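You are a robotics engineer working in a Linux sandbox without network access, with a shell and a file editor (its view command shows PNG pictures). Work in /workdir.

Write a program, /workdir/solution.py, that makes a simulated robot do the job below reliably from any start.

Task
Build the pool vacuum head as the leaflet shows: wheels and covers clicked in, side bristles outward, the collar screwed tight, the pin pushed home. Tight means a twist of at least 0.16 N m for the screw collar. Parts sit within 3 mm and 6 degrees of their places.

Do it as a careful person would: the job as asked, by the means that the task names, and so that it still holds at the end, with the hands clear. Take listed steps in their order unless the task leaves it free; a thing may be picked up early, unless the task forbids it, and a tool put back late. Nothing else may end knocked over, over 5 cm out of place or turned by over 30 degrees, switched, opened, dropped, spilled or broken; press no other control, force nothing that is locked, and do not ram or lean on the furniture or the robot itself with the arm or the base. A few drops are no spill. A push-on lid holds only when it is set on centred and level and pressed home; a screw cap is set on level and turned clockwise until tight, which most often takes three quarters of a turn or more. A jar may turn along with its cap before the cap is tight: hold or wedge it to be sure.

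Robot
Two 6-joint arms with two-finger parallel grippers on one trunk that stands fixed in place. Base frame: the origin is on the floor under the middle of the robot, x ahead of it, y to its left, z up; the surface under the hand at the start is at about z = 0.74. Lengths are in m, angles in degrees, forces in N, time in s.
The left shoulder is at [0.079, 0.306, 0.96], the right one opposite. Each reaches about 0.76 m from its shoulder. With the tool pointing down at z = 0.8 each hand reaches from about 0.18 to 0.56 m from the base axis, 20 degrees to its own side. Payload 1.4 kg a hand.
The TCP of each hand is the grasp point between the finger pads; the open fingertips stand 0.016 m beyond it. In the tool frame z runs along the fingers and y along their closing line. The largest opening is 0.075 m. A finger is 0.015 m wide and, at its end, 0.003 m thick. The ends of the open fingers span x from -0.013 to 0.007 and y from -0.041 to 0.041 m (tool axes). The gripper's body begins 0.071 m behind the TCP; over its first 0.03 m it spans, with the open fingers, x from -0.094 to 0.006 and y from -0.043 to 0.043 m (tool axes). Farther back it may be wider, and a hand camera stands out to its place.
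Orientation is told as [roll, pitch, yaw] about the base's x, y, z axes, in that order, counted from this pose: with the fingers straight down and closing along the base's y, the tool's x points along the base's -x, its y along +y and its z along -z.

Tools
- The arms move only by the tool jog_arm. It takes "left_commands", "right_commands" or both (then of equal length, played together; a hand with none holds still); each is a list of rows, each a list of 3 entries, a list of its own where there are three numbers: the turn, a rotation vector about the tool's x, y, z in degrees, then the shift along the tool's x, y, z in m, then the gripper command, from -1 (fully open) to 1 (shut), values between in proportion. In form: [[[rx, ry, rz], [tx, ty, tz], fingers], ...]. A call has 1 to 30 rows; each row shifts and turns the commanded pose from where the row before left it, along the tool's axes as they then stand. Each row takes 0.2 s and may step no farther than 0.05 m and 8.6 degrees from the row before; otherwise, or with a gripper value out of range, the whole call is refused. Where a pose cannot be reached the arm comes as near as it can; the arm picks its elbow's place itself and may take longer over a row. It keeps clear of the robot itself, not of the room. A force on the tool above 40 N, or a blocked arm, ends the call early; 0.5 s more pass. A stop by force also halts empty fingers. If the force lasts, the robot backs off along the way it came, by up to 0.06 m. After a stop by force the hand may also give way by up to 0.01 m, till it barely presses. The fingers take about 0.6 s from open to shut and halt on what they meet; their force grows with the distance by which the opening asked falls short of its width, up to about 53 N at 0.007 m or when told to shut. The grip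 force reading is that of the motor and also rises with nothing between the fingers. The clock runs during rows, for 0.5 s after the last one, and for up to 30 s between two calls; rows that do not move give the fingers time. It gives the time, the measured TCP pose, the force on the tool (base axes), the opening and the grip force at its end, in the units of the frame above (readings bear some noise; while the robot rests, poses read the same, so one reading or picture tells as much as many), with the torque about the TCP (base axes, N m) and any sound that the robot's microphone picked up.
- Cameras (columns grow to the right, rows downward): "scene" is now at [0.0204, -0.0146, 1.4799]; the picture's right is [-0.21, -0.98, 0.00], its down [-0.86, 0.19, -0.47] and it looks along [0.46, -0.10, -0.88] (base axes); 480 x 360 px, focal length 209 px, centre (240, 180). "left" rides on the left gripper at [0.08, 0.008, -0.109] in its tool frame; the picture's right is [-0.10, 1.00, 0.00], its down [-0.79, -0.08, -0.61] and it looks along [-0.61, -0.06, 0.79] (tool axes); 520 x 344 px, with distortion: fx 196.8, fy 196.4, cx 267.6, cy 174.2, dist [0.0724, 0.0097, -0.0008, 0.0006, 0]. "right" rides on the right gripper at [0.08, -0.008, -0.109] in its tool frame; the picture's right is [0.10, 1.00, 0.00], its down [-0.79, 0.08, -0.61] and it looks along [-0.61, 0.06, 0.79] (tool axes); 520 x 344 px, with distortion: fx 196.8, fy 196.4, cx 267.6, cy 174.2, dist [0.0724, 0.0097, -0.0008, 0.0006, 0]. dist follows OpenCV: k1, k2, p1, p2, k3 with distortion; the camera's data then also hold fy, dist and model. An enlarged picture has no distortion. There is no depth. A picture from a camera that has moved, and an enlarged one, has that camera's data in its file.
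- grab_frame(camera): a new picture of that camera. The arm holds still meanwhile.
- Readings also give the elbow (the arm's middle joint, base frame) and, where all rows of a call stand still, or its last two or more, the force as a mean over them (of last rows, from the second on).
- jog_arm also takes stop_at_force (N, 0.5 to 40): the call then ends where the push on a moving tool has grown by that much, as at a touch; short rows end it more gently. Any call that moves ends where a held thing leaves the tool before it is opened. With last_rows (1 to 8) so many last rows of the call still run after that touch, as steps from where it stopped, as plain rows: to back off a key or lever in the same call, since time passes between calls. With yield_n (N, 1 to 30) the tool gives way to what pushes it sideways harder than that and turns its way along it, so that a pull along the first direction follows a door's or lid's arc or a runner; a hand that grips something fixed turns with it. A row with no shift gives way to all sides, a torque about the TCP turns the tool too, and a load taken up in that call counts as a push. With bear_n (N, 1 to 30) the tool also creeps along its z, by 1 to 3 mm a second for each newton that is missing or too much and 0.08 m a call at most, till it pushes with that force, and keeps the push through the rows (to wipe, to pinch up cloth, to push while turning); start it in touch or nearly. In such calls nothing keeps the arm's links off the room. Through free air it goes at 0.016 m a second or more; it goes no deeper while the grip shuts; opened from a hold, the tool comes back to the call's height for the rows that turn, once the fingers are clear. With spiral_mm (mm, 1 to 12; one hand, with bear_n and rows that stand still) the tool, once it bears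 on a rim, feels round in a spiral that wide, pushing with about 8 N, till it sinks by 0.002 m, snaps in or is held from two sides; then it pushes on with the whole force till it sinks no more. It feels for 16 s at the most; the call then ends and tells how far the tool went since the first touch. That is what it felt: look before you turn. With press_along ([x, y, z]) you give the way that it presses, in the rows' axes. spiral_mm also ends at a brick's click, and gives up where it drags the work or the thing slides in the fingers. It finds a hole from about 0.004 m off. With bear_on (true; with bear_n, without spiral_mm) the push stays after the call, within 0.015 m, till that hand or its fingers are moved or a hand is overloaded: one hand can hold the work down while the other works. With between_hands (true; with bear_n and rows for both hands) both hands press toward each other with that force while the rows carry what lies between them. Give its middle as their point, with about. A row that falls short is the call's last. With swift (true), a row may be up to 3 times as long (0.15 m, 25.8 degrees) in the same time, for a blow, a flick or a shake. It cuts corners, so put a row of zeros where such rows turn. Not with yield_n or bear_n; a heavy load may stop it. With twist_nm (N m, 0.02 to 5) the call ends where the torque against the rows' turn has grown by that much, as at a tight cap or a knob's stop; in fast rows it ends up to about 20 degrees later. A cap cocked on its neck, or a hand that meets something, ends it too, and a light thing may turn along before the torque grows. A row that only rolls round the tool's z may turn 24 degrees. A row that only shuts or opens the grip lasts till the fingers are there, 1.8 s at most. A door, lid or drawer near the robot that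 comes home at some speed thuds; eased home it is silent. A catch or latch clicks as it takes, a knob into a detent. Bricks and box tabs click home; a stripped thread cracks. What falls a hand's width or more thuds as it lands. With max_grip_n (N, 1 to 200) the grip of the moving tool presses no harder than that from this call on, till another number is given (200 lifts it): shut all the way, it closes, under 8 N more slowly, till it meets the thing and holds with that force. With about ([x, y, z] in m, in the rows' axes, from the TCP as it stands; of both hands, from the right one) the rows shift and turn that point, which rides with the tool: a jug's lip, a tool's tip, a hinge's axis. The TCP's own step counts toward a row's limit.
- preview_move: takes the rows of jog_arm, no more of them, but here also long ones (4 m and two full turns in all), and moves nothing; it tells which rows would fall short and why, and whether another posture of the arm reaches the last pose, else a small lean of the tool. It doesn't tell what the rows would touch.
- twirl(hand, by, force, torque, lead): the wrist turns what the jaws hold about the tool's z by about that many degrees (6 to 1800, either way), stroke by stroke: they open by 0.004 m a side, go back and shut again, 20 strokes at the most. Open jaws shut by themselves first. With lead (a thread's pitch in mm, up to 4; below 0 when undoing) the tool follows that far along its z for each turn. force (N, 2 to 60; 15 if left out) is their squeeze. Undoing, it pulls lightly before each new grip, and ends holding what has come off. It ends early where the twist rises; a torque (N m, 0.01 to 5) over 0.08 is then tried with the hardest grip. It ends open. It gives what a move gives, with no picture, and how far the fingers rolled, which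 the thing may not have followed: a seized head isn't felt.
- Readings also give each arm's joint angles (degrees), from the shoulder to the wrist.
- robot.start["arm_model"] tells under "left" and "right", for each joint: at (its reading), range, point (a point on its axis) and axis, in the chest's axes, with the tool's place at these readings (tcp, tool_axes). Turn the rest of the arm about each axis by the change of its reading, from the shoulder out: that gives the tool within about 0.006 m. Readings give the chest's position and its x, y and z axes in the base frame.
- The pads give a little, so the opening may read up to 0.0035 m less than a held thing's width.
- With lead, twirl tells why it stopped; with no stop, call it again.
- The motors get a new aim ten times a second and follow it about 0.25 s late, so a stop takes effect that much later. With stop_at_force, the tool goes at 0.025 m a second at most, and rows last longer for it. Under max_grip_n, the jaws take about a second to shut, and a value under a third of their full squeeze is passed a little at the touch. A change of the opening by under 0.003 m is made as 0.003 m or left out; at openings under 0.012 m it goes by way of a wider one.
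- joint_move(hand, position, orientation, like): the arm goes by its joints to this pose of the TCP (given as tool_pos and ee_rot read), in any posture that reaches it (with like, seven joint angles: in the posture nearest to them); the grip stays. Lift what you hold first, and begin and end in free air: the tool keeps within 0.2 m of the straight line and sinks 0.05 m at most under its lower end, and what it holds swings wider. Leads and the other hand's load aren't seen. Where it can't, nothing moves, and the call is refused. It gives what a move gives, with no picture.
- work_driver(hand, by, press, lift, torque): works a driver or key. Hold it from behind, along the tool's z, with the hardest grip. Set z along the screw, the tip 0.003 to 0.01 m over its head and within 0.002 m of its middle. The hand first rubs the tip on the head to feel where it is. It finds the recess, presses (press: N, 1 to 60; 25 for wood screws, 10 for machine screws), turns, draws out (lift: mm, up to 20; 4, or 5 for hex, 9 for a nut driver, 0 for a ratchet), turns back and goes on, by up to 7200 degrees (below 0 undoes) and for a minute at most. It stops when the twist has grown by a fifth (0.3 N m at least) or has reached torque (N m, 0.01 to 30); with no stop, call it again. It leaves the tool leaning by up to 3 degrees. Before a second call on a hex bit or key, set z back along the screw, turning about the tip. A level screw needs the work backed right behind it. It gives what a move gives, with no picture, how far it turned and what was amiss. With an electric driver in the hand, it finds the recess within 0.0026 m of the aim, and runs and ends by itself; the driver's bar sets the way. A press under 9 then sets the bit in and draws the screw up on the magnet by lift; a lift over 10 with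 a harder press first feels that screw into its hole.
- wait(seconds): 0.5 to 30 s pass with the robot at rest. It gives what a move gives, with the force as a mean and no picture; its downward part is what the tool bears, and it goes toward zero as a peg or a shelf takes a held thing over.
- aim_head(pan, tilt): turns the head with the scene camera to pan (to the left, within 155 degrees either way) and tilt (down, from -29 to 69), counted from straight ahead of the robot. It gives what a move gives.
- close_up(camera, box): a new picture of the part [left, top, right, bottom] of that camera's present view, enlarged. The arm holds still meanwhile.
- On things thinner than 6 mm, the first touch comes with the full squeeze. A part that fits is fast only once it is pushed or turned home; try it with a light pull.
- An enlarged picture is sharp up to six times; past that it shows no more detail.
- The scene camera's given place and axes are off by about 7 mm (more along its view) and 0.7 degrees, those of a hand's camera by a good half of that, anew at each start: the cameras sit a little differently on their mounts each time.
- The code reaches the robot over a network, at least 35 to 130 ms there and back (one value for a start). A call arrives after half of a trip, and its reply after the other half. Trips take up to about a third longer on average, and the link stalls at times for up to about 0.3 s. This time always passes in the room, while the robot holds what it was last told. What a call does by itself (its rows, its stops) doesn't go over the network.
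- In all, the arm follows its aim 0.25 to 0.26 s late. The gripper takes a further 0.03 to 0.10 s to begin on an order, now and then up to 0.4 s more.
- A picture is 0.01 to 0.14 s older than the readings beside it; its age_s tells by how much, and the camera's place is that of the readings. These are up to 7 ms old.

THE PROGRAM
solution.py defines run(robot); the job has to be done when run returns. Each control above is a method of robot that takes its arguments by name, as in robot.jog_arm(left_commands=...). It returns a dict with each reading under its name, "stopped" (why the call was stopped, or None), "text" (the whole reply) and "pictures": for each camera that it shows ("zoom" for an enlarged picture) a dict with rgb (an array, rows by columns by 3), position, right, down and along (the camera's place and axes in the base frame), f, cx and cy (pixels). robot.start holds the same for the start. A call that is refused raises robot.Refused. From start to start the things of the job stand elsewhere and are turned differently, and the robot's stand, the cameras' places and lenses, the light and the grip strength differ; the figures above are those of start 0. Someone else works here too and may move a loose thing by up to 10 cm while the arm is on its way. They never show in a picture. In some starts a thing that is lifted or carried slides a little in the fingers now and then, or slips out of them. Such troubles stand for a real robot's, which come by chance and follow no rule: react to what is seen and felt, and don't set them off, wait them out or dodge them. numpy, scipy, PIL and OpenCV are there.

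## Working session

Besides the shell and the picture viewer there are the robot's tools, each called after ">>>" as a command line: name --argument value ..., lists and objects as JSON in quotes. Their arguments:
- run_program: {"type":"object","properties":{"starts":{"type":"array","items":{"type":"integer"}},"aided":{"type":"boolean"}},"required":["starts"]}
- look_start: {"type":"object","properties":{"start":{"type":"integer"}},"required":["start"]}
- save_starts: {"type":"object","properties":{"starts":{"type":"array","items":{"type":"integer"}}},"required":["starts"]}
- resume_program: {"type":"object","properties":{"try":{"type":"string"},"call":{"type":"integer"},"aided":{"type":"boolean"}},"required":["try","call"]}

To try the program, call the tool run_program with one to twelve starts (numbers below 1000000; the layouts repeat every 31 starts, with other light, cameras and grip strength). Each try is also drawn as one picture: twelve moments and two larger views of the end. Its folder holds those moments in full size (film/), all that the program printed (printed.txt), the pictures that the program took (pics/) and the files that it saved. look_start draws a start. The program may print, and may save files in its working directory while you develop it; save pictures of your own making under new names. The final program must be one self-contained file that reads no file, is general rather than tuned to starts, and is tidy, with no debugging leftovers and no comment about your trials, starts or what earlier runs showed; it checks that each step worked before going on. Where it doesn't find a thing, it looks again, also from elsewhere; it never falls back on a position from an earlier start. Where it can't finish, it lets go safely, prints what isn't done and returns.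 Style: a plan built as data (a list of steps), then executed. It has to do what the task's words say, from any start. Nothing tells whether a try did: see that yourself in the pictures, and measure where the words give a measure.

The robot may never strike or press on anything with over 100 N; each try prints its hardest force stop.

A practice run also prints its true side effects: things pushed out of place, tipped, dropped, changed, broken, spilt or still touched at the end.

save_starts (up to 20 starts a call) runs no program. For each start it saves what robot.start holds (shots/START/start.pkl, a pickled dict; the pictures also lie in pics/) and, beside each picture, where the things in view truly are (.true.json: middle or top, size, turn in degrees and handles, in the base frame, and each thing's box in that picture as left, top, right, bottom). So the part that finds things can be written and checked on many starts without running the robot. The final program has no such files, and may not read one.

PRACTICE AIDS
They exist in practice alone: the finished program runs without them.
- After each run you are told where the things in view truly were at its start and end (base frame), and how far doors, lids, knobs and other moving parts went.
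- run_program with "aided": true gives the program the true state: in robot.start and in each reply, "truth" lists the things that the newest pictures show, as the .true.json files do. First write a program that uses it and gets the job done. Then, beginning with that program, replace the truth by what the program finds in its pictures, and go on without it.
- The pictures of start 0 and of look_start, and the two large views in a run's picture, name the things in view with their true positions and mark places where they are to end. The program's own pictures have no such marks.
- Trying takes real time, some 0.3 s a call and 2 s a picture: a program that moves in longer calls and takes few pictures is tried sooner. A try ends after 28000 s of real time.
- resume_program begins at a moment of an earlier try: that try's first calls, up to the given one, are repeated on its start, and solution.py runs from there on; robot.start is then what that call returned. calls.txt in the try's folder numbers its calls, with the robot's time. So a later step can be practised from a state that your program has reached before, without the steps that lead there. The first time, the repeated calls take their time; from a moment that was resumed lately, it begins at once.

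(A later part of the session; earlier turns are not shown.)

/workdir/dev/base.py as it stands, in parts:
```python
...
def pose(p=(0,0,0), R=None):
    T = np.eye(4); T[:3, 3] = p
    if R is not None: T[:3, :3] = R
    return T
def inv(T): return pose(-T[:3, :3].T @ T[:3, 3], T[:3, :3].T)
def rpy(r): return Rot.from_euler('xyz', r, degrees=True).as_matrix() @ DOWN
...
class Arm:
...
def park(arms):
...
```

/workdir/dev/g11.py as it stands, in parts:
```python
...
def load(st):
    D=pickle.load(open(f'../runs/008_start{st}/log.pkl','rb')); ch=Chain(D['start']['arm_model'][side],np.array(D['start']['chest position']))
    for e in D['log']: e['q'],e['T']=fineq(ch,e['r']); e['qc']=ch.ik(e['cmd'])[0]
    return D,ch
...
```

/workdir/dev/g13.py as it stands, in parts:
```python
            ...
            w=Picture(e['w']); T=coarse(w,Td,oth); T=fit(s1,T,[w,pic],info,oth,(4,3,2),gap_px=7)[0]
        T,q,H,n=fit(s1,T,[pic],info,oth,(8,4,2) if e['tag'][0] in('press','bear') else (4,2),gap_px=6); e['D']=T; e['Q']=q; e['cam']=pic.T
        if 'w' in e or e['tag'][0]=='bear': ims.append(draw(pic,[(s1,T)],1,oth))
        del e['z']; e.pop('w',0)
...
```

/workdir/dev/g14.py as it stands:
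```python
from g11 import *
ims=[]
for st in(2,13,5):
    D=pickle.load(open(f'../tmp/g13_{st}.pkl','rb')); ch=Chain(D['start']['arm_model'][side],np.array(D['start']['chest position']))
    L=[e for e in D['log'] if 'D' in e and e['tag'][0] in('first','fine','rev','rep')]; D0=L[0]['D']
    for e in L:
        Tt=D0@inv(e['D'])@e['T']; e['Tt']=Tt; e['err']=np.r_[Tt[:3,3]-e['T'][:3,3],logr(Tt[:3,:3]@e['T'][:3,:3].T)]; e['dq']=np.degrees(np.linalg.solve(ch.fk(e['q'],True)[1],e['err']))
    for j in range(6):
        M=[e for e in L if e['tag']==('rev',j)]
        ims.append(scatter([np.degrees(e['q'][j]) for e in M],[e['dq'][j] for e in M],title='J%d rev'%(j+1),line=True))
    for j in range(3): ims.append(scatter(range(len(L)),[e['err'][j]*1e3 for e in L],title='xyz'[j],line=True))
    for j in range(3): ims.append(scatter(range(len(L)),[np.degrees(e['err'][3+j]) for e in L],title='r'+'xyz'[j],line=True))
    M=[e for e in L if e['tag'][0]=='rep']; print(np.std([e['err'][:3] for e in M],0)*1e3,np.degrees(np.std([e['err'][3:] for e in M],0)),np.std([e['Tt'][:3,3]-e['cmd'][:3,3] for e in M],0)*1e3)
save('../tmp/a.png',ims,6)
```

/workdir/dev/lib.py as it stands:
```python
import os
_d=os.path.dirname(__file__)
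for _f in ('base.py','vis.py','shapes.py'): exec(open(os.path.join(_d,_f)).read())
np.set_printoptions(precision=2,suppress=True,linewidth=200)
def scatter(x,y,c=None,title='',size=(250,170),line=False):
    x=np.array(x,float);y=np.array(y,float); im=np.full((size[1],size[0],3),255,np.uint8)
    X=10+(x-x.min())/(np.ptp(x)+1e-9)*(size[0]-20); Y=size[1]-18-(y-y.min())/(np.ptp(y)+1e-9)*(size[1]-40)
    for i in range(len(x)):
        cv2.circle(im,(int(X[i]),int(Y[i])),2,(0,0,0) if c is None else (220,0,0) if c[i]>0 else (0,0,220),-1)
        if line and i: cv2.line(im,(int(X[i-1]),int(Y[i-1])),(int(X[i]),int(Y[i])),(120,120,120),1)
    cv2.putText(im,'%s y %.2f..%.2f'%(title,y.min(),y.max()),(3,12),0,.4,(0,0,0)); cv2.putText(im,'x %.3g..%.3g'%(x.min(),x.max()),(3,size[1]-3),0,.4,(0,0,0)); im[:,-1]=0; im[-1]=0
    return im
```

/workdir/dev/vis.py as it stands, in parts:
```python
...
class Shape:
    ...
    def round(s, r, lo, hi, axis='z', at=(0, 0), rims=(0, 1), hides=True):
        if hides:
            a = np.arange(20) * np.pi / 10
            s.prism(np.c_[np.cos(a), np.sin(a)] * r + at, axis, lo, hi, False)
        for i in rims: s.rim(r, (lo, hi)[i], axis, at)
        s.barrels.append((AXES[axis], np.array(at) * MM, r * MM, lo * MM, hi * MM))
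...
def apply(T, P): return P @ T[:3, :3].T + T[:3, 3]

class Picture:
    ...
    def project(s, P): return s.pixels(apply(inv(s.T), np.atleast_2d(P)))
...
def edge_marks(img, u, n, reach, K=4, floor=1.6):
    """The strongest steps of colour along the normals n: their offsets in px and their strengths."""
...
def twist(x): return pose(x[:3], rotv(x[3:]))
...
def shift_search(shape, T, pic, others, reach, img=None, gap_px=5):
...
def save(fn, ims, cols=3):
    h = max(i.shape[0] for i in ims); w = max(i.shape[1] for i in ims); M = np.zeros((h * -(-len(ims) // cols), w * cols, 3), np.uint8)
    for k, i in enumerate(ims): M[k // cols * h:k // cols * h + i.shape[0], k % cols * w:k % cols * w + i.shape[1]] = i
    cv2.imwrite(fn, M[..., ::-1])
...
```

View /workdir/tmp/a.png

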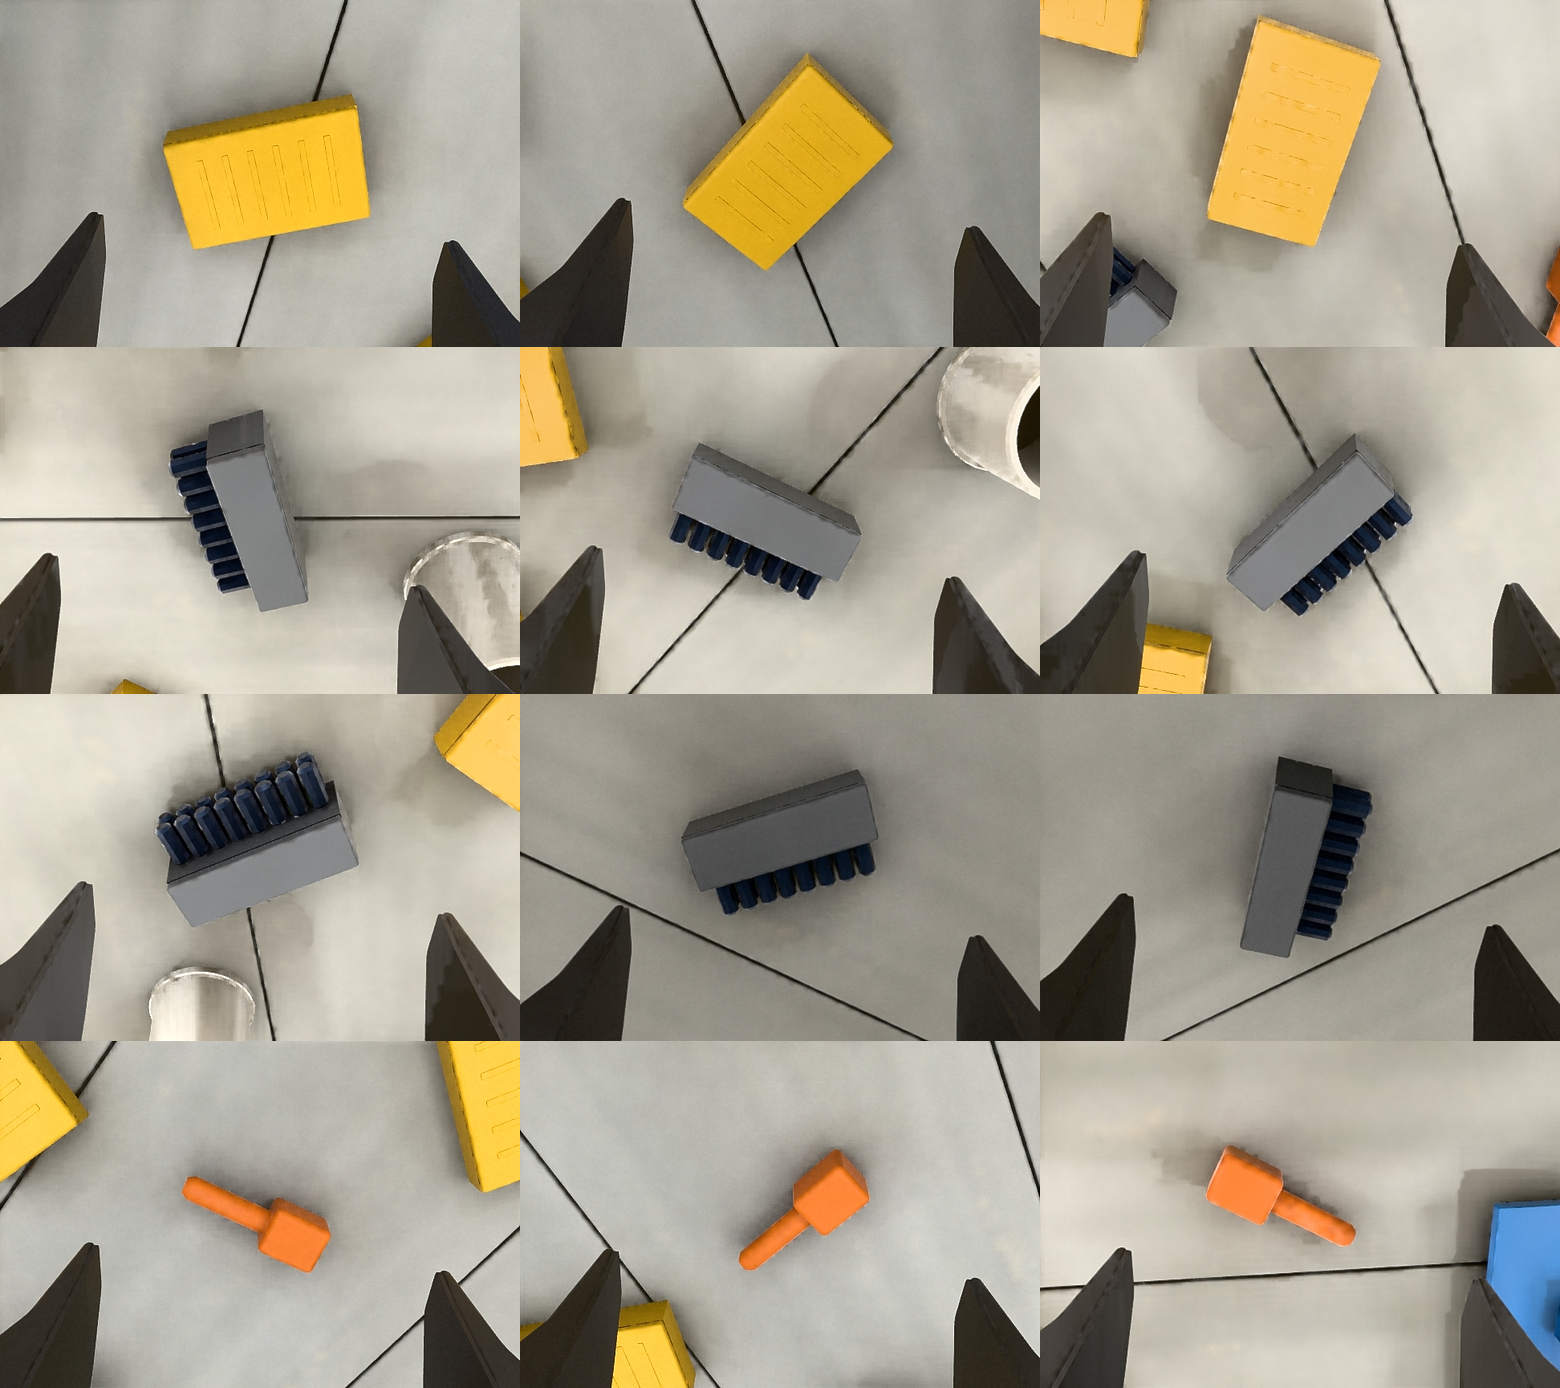

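View /workdir/tmp/b.png

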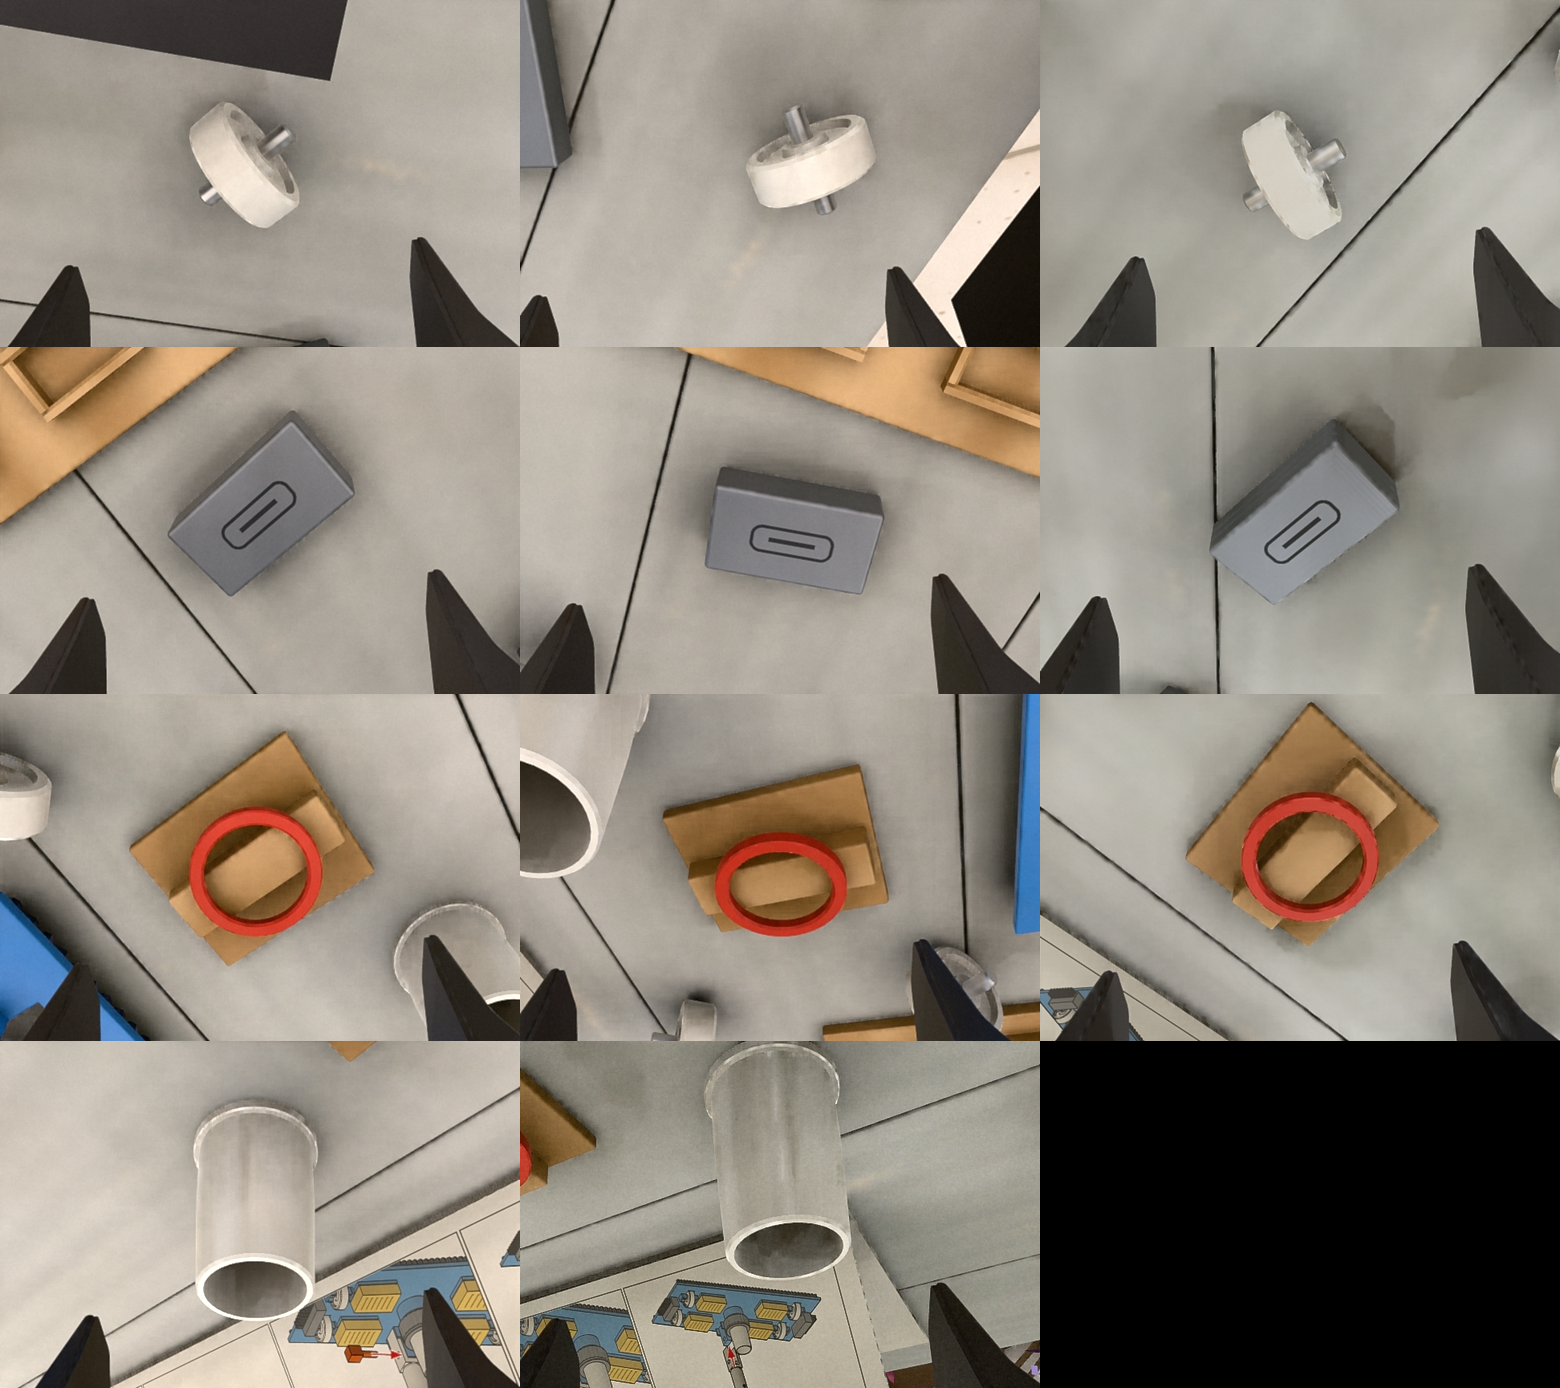

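```bash
cd /workdir/dev && python - <<'E'
s=open('g13.py').read()
s=s.replace("""        T,q,H,n=fit(s1,T,[pic],info,oth,(8,4,2) if e['tag'][0] in('press','bear') else (4,2),gap_px=6); e['D']=T;""","""        if 'w' in e: Tref=T
        d,sc,um=shift_search(s1,Tref,pic,oth,16); a=pic.ray(um)[0];b=pic.ray(um+d)[0]; dist=(pic.T[2,3]-.756)/-a[2]
        T=pose((b-a)*dist)@Tref
        T,q,H,n=fit(s1,T,[pic],np.diag([1/.004**2]*3+[1/.01**2]*3),oth,(3,2),gap_px=6); e['D']=T;""")
s=s.replace("if 'w' in e or e['tag'][0]=='bear':","if 'w' in e or q<.4 and len(ims)<8:")
open('g13.py','w').write(s)
E
export OMP_NUM_THREADS=1; (python g13.py 2 & python g13.py 13; wait; python g13.py 5); python g14.py
```

```text
[0.22 0.47 0.54 0.56]
[0.27 0.52 0.58 0.59]
[0.26 0.34 0.48 0.51]
[0.15 0.2  0.13] [0.04 0.07 0.02] [1.11 0.8  0.68]
[0.38 0.28 0.28] [0.08 0.22 0.03] [1.29 1.49 0.94]
[0.53 0.34 0.31] [0.06 0.12 0.02] [1.21 0.73 0.76]
```

```bash
cd /workdir && python - <<'E'
import cv2,numpy as np
a=cv2.imread('tmp/a.png'); b=cv2.imread('tmp/t5.png'); b=cv2.resize(b,None,fx=1500/b.shape[1],fy=1500/b.shape[1],interpolation=cv2.INTER_AREA)
cv2.imwrite('tmp/b.png',np.vstack([a,b[:500,:1500]]))
E
```

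```text
(no output)
```

View /workdir/tmp/b.png

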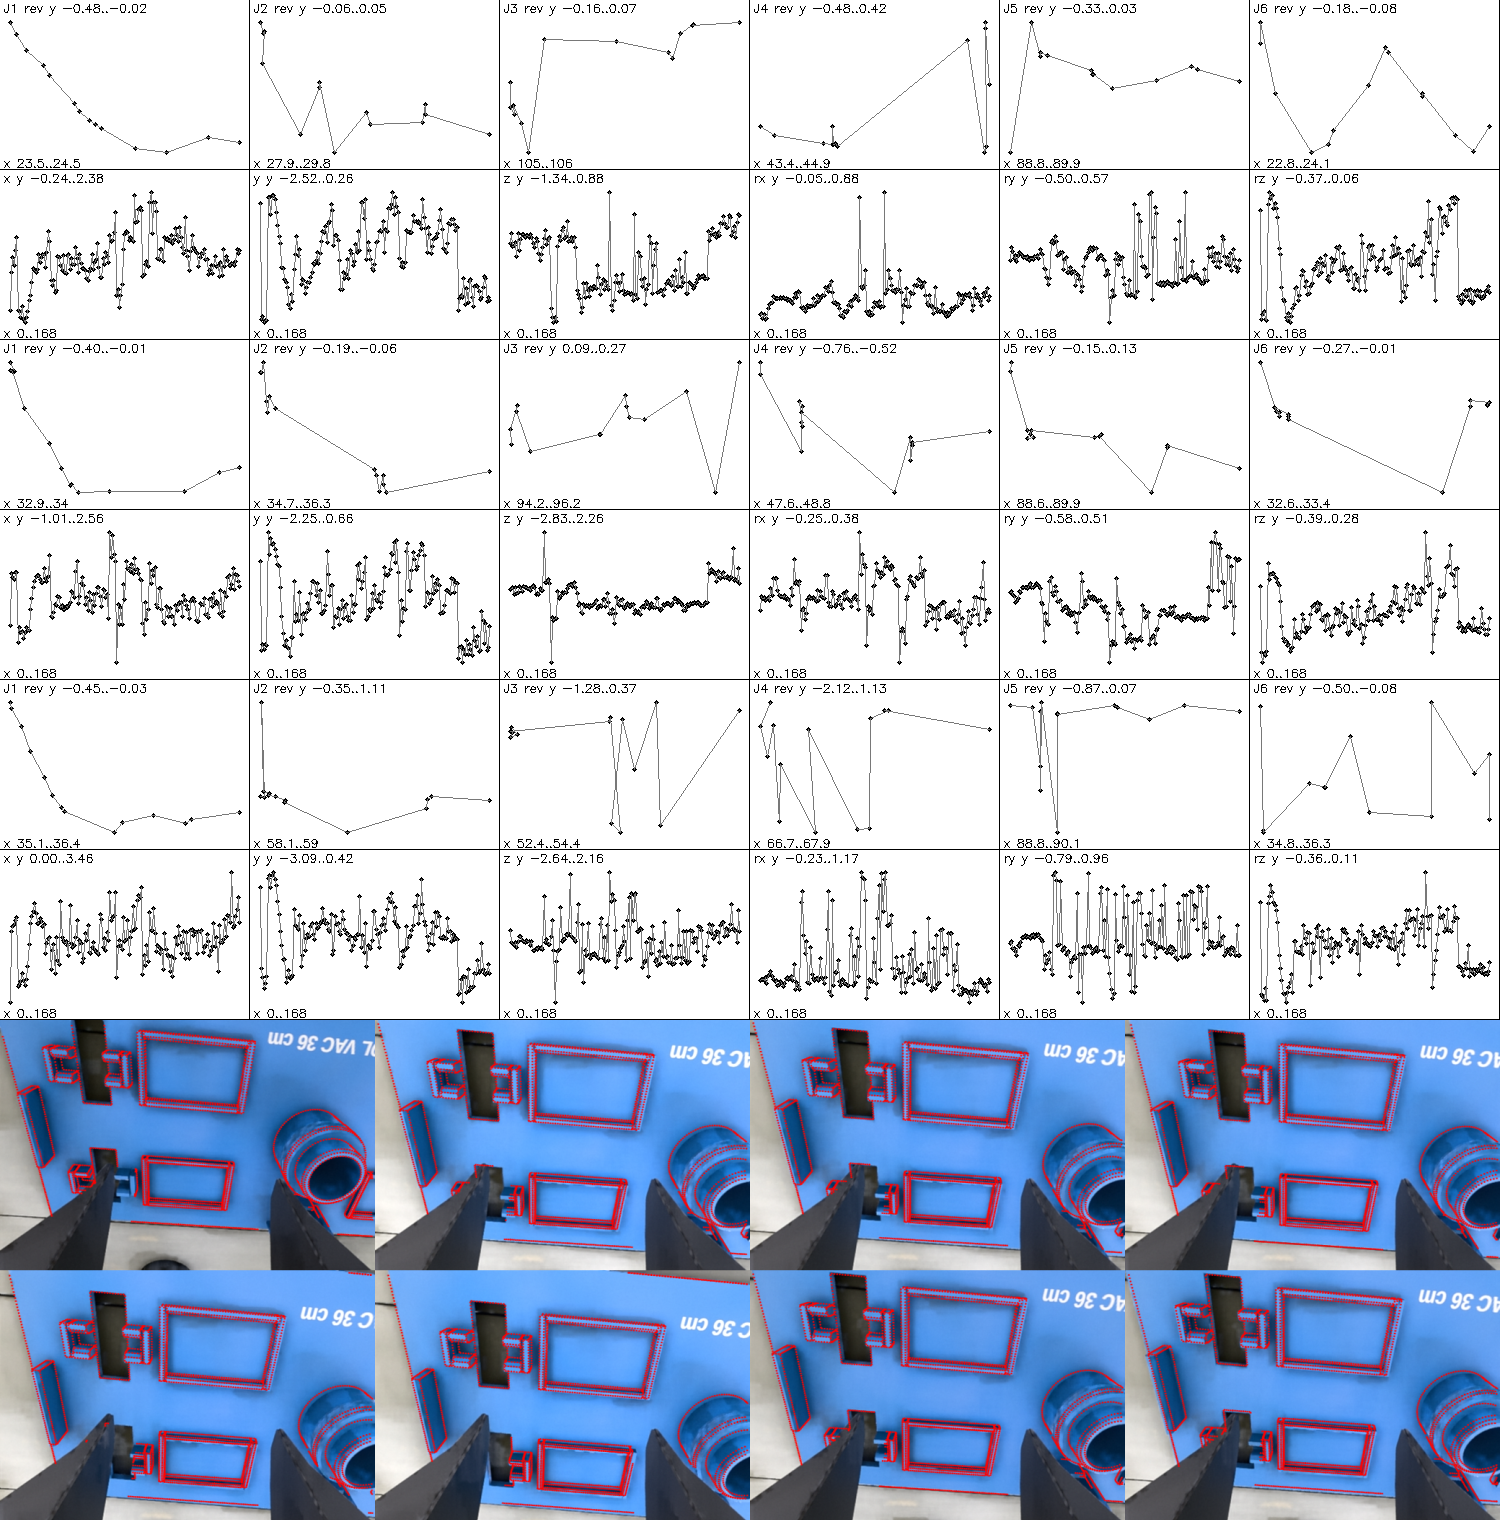

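```bash
cd /workdir/dev && cat > v3.py <<'E'
from lib import *
P=[p for p in pickle.load(open('../tmp/p7.pkl','rb')) if p['tag']=='finger']
ims=[]
for k in(0,3,6+2,12+0,12+5,18+2):
    p=P[k]; s=p['side']; r=p['r']; T=pose(r[s+'_tool_pos'],rpy(r[s+'_ee_rot'])); pic=Picture(p['z']); M=inv(T)@pic.T; pic.T=M; w=r[s+'_gripper_width']
    if k in(0,8): print(M*1000)
    im=cv2.resize((np.clip(pic.rgb/255*2.2,0,1)**.8*255).astype(np.uint8),None,fx=1.5,fy=1.5,interpolation=cv2.INTER_CUBIC)
    for sg in(-1,1):
        for X in[(7,0,16),(-3,0,16),(0,0,16),(7,0,0),(-13,0,0),(7,0,-20),(7,0,-40),(-25,0,-20)]:
            u=pic.project(np.array(X)*1e-3+[0,sg*w/2,0])[0]; cv2.circle(im,tuple(((u+.5)*1.5).astype(int)),2,(255,0,0),-1)
    ims.append(im)
save('../tmp/a.png',ims,2)
E
python v3.py
```

```text
[[  97.55 -788.72 -606.97   80.12]
 [ 995.23   77.02   59.87   -7.93]
 [  -0.47 -609.91  792.47 -108.69]
 [   0.      0.      0.   1000.  ]]
[[ -97.01 -787.09 -609.17   79.82]
 [ 995.28  -78.41  -57.2     7.79]
 [  -2.74 -611.84  790.98 -108.8 ]
 [   0.      0.      0.   1000.  ]]
```

View /workdir/tmp/a.png

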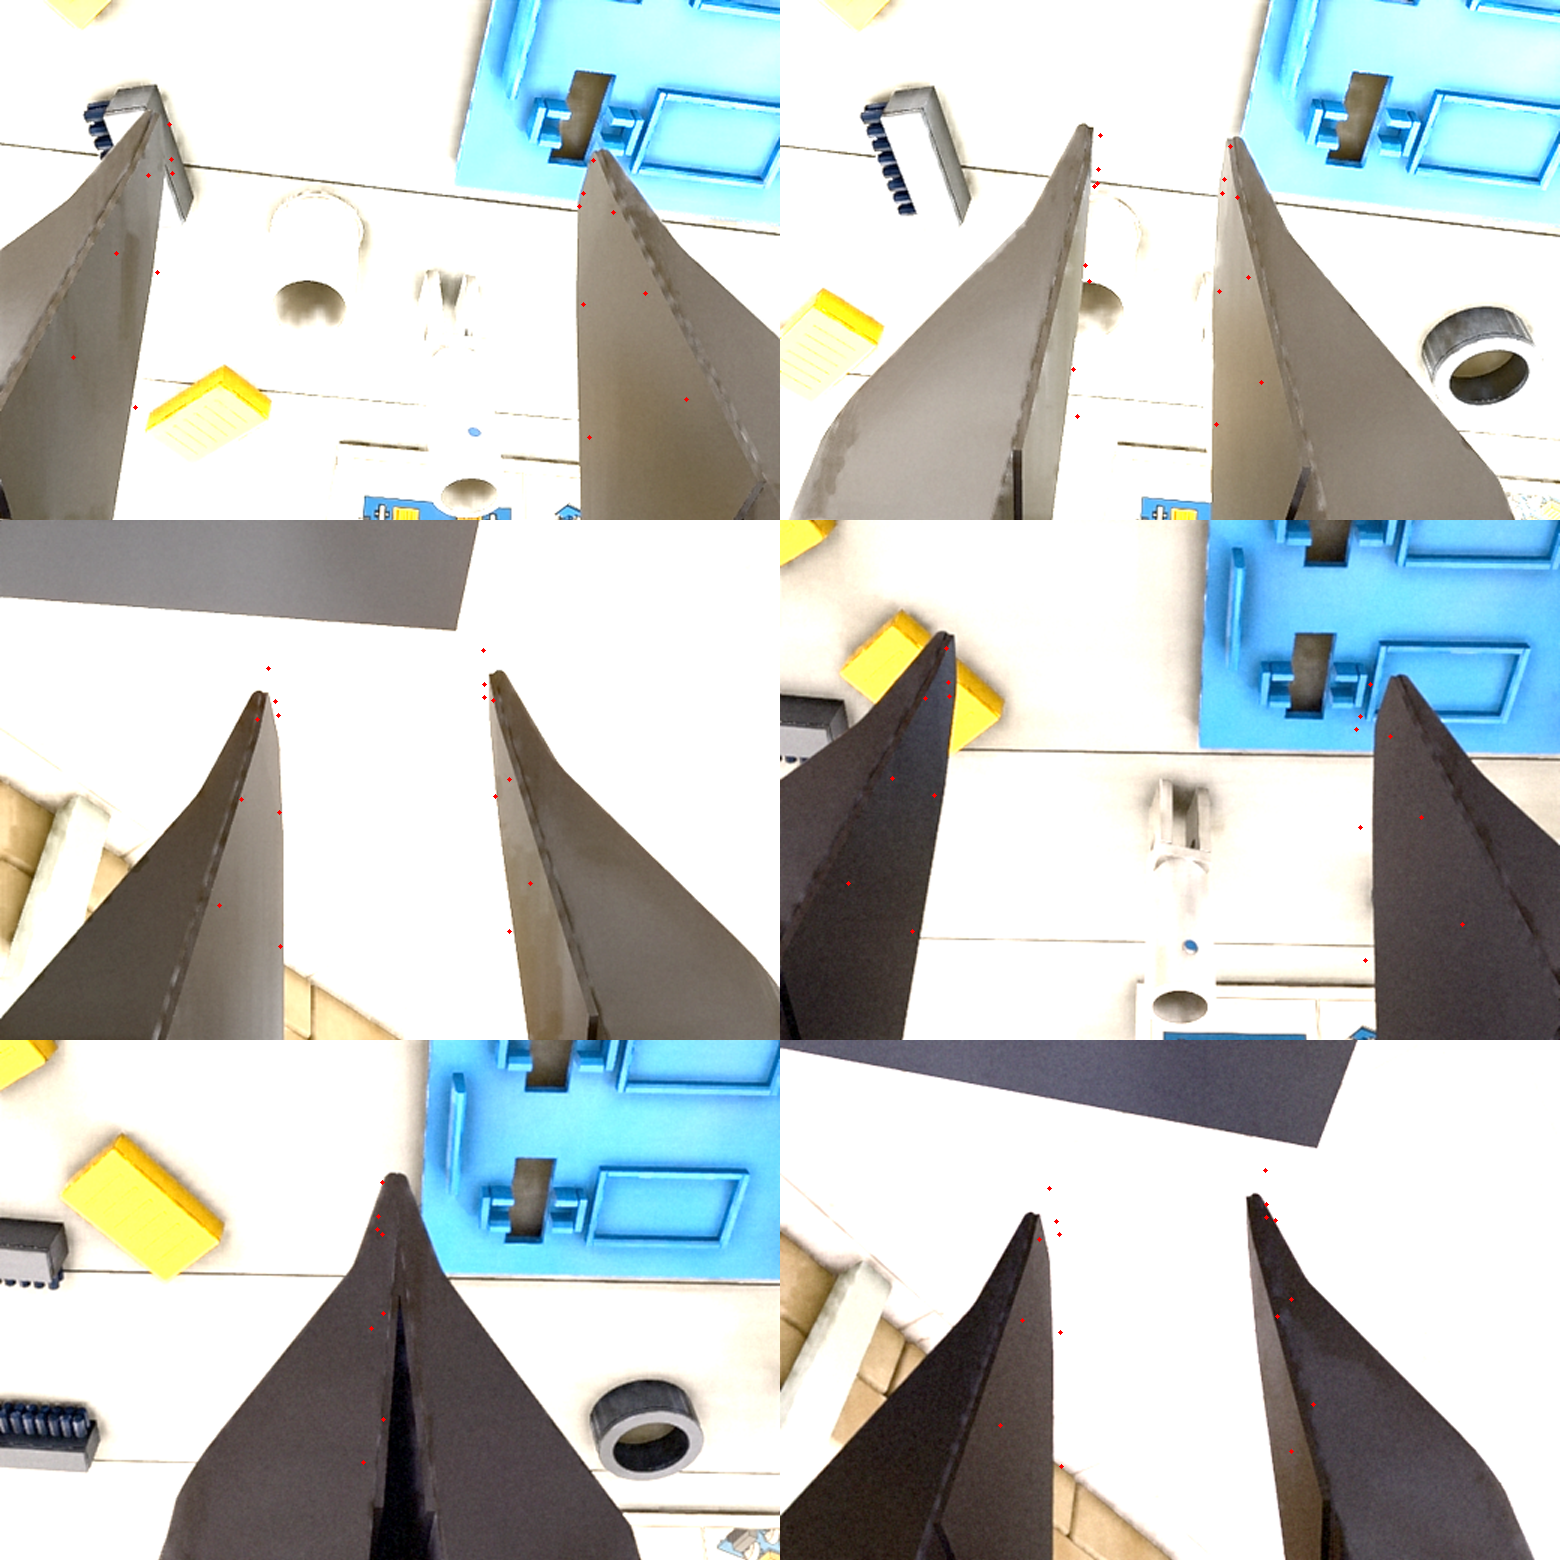

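```bash
cd /workdir/dev && cat > f1.py <<'E'
from lib import *
from scipy.optimize import least_squares
from scipy.spatial import cKDTree
P=[p for p in pickle.load(open('../tmp/p7.pkl','rb')) if p['tag']=='finger']
V=[]
for k,p in enumerate(P):
    s=p['side']; r=p['r']; T=pose(r[s+'_tool_pos'],rpy(r[s+'_ee_rot'])); pic=Picture(p['z']); pic.T=inv(T)@pic.T; w=r[s+'_gripper_width']
    V.append((k//6,w,pic))
def lines(G,w):
    out=[]
    for sg in(-1,1):
        Q=G*[1,sg,1]*1e-3+[0,sg*w/2,0]
        out+=[(Q[i],Q[j],sg,side) for i,j,side in[(0,1,1),(1,2,1),(2,3,1),(3,4,1),(0,5,-1),(5,6,-1),(6,7,-1),(7,8,-1)] if side>0 or w>.02]
    return out
G=np.array([(7,1.2,16),(7,2.8,13),(7,7.,-8),(7,20,-42),(7,21,-52),(5,0,16),(-5,0,16),(-14,0,5),(-35,1,-30)],float)
X=np.zeros((4,6)); X[0,:3]=[-3e-3,1e-3,0];X[1,:3]=[4e-3,0,0];X[3,:3]=[4e-3,1.5e-3,0];X[2,:3]=[-2e-3,-2e-3,0]
def pts(G,X,h,w,pic):
    U=[];N=[];I=[]
    for n,(a,b,sg,side) in enumerate(lines(G,w)):
        m=[2,10,14,4,1,4,6,14][n%(8 if w>.02 else 4)]; t=(np.arange(m)+.5)/m; u=pic.project(apply(twist(X[h]),a+t[:,None]*(b-a))); d=np.diff(pic.project(apply(twist(X[h]),np.array([a,b]))),axis=0)[0]; d/=np.linalg.norm(d)
        U.append(u); N.append(np.tile([d[1]*sg*side,-d[0]*sg*side],(m,1)))
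    return np.vstack(U),np.vstack(N)
for reach in(20,14,10,6,4,3,3):
    data=[]
    for h,w,pic in V:
        u,n=pts(G,X,h,w,pic); off,wt=edge_marks(pic.img,u,n,reach,K=1,floor=10); ok=(wt[:,0]>(12 if reach<8 else 25))&(u>3).all(1)&(u<pic.size-4).all(1); data.append((u+n*off,n,ok))
    def res(x):
        g=x[:27].reshape(9,3); Y=x[27:].reshape(4,6)*1e-3; R=[]
        for (h,w,pic),(u,n,ok) in zip(V,data): R.append((((pts(g,Y,h,w,pic)[0]-u)*n).sum(1))[ok])
        return np.r_[np.concatenate(R),(g-G).ravel()*.3,(Y/([.003]*3+[.005]*3)).ravel(),(g[0,[0,2]]-[7,16])*20,(g[4,2]+52),(g[8,2]+30)]
    s=least_squares(res,np.r_[G.ravel(),X.ravel()*1e3],loss='cauchy',f_scale=max(.7,reach/4),max_nfev=8); G=s.x[:27].reshape(9,3); X=s.x[27:].reshape(4,6)*1e-3; print(reach,np.median(abs(s.fun)))
print(G); print(X*1e3)
ims=[]
for h,w,pic in [V[i] for i in(0,3,8,12,17,20)]:
    im=pic.rgb.copy()
    for u in pts(G,X,h,w,pic)[0]: cv2.circle(im,tuple(np.round(u).astype(int)),1,(255,0,0),-1)
    ims.append(im)
save('../tmp/a.png',ims,3)
E
OMP_NUM_THREADS=1 python f1.py
```

```text
20 1.193296450642844
14 1.0264426074342852
10 0.4706219842575958
6 0.3128526591363183
4 0.20808417689210995
3 0.15275910505686865
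3 0.14629895111159644
[[  7.     0.11  16.  ]
 [  7.74   2.58  15.9 ]
 [  8.06   7.44 -12.01]
 [  8.17  22.06 -47.04]
 [  9.29  23.06 -52.01]
 [  4.81   0.08  16.03]
 [ -3.26   0.03  15.73]
 [-15.92   0.02   1.62]
 [-44.82   2.01 -29.99]]
[[  1.95  -1.14  -0.68   2.08   4.08  -2.56]
 [ -2.31   0.24  -4.23  -3.03   0.61  -0.8 ]
 [  2.9    1.84  -2.42  -5.36  -1.57   4.43]
 [ -7.31  -3.5    3.73  -0.86 -13.41   1.34]]
```

View /workdir/tmp/a.png

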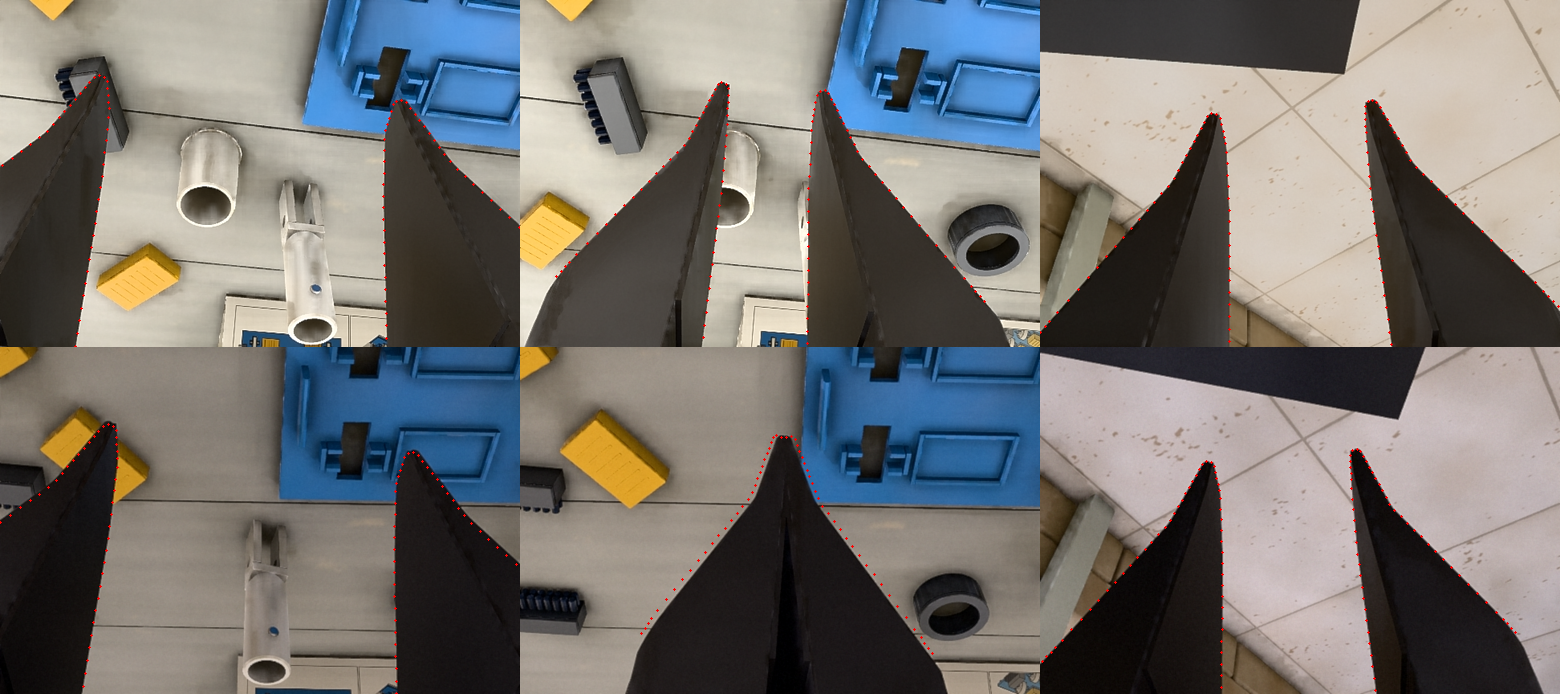

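```bash
cd /workdir/dev && python - <<'E'
s=open('f1.py').read()
s=s.replace("G=np.array([(7,1.2,16),(7,2.8,13),(7,7.,-8),(7,20,-42),(7,21,-52),(5,0,16),(-5,0,16),(-14,0,5),(-35,1,-30)],float)","G=np.array([(7,.1,16),(7,2.6,15.9),(7,7.4,-12),(7,22,-47),(7,23,-52),(4.8,0,16),(-3.3,0,15.7),(-16,0,1.6),(-45,2,-30)],float)")
s=s.replace("X[0,:3]=[-3e-3,1e-3,0];X[1,:3]=[4e-3,0,0];X[3,:3]=[4e-3,1.5e-3,0];X[2,:3]=[-2e-3,-2e-3,0]","X[:,:3]=np.array([[2,-1.1,-.7],[-2.3,.2,-4.2],[4,1.8,-4],[-7,-3.5,3.7]])*1e-3; W=np.zeros(24)")
s=s.replace("for h,w,pic in V:\n        u,n=pts(G,X,h,w,pic)","for (h,w,pic),dw in zip(V,W):\n        u,n=pts(G,X,h,w+dw*1e-3,pic)")
s=s.replace("Y=x[27:].reshape","Y=x[27:51].reshape").replace("(u,n,ok) in zip(V,data): R.append((((pts(g,Y,h,w,pic)","(u,n,ok),dw in zip(V,data,x[51:]): R.append((((pts(g,Y,h,w+dw*1e-3,pic)").replace("(g[8,2]+30)]","(g[8,2]+30),x[51:]*3]")
s=s.replace("X.ravel()*1e3],","X.ravel()*1e3,W],").replace("X=s.x[27:].reshape","W=s.x[51:]; X=s.x[27:51].reshape").replace("print(G);","print(G); print(W.reshape(4,6));").replace("(20,14,10,6,4,3,3)","(14,14,10,10,6,4,3,3)").replace("w>.02","w>.018")
open('f1.py','w').write(s)
E
OMP_NUM_THREADS=1 python f1.py
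```

```text
14 0.2680445589623386
14 0.1785300765656479
10 0.1460661640421021
10 0.14540158488924543
6 0.1390293713869454
4 0.13185960698462468
3 0.1255858137366263
3 0.1263946391097586
[[  7.     0.13  16.  ]
 [  7.8    2.58  15.71]
 [  8.19   7.42 -12.29]
 [  8.49  22.01 -47.61]
 [  9.42  22.98 -52.  ]
 [  2.22   0.12  16.08]
 [ -3.45   0.09  15.87]
 [-16.13   0.08   1.73]
 [-45.4    2.12 -30.  ]]
[[ 0.14 -0.07 -0.11 -0.08 -0.11 -2.1 ]
 [ 0.02 -0.09  0.05  0.01  0.14 -1.9 ]
 [ 0.41  0.   -0.13 -0.1   0.23 -1.97]
 [ 0.08 -0.01  0.    0.01  0.21 -1.98]]
[[  1.95  -1.16  -0.61   1.44   3.34  -3.94]
 [ -2.34   0.27  -4.19  -2.28   0.48   0.88]
 [  2.81   1.85  -2.15  -5.13  -1.49   3.87]
 [ -7.39  -3.51   3.86  -0.25 -13.4    1.8 ]]
```

```bash
cd /workdir
cat > dev/x6.py <<'E'
def run(robot):
    L, R = Arm(robot,'left'), Arm(robot,'right'); park([L,R])
    robot.aim_head(pan=0,tilt=60); sc=robot.grab_frame(camera='scene'); 
    tiles=[robot.close_up(camera='scene',box=[x,y,x+120,y+90])['pictures']['zoom'] for y in(84,174) for x in(0,120,240,360)]
    pickle.dump(dict(wide=sc['pictures']['scene'],tiles=tiles,truth=sc['truth']+robot.start['truth']),open('scene.pkl','wb'))
E
cat dev/base.py dev/x6.py > solution.py; cd dev; python - <<'E'
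from lib import *
D=pickle.load(open('../runs/005_start1/scene.pkl','rb')); print(D.keys() if isinstance(D,dict) else len(D))
E
sed -n 1,12p x2.py | cut -c1-220; python - <<'E'
import numpy as np
for tilt in(60,62):
  t=np.radians(tilt); C=np.array([.02,0,1.48]); al=np.array([np.cos(t),0,-np.sin(t)]); dn=np.array([-np.sin(t),0,-np.cos(t)])
  for P in[(.15,.78,.74),(.76,.78,.74),(.65,0,.87),(.2,.7,.74)]:
    d=P-C; print(tilt,P,240-209*d[1]/(d@al),180+209*(d@dn)/(d@al))
E
```

```text
dict_keys(['full', 'tiles', 'pano', 'truth', 'start'])
def run(robot):
    L, R = Arm(robot,'left'), Arm(robot,'right'); t0=time.time()
    park([L,R]); print(L.T[:3,3],R.T[:3,3], to_rpy(L.T[:3,:3]))
    robot.aim_head(pan=0,tilt=62); truth={}
    def note(r):
        for t in r.get('truth',[]): truth[(t['name'],tuple(t['centre']))]=t
        return r
    full=note(robot.grab_frame(camera='scene'))['pictures']['scene']
    u=proj(full,np.array([[x,y,z] for x in(.16,.76) for y in(-.76,.74) for z in(.74,)])); lo=np.maximum(u.min(0),0); hi=np.minimum(u.max(0),[480,360])
    nx=int(np.ceil((hi[0]-lo[0])/116)); ny=int(np.ceil((hi[1]-lo[1])/86)); tiles=[]
    for y in np.linspace(lo[1],hi[1]-90,ny).astype(int):
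        for x in np.linspace(lo[0],hi[0]-120,nx).astype(int):
60 (0.15, 0.78, 0.74) 9.047293485564893 256.2193371685712
60 (0.76, 0.78, 0.74) 78.73118560827245 123.99861878189537
60 (0.65, 0, 0.87) 240.0 120.3699441802579
60 (0.2, 0.7, 0.74) 39.82453486211898 241.22950750962454
62 (0.15, 0.78, 0.74) 11.81251026855466 248.05421841529113
62 (0.76, 0.78, 0.74) 77.10871265183897 116.10228757514002
62 (0.65, 0, 0.87) 240.0 112.39796473141975
62 (0.2, 0.7, 0.74) 41.730917554055736 233.38491056573903
```

```bash
cd /workdir && sed -i 's/for y in(84,174)/for y in(100,190)/' dev/x6.py && cat dev/base.py dev/x6.py > solution.py
```

```text
(no output)
```

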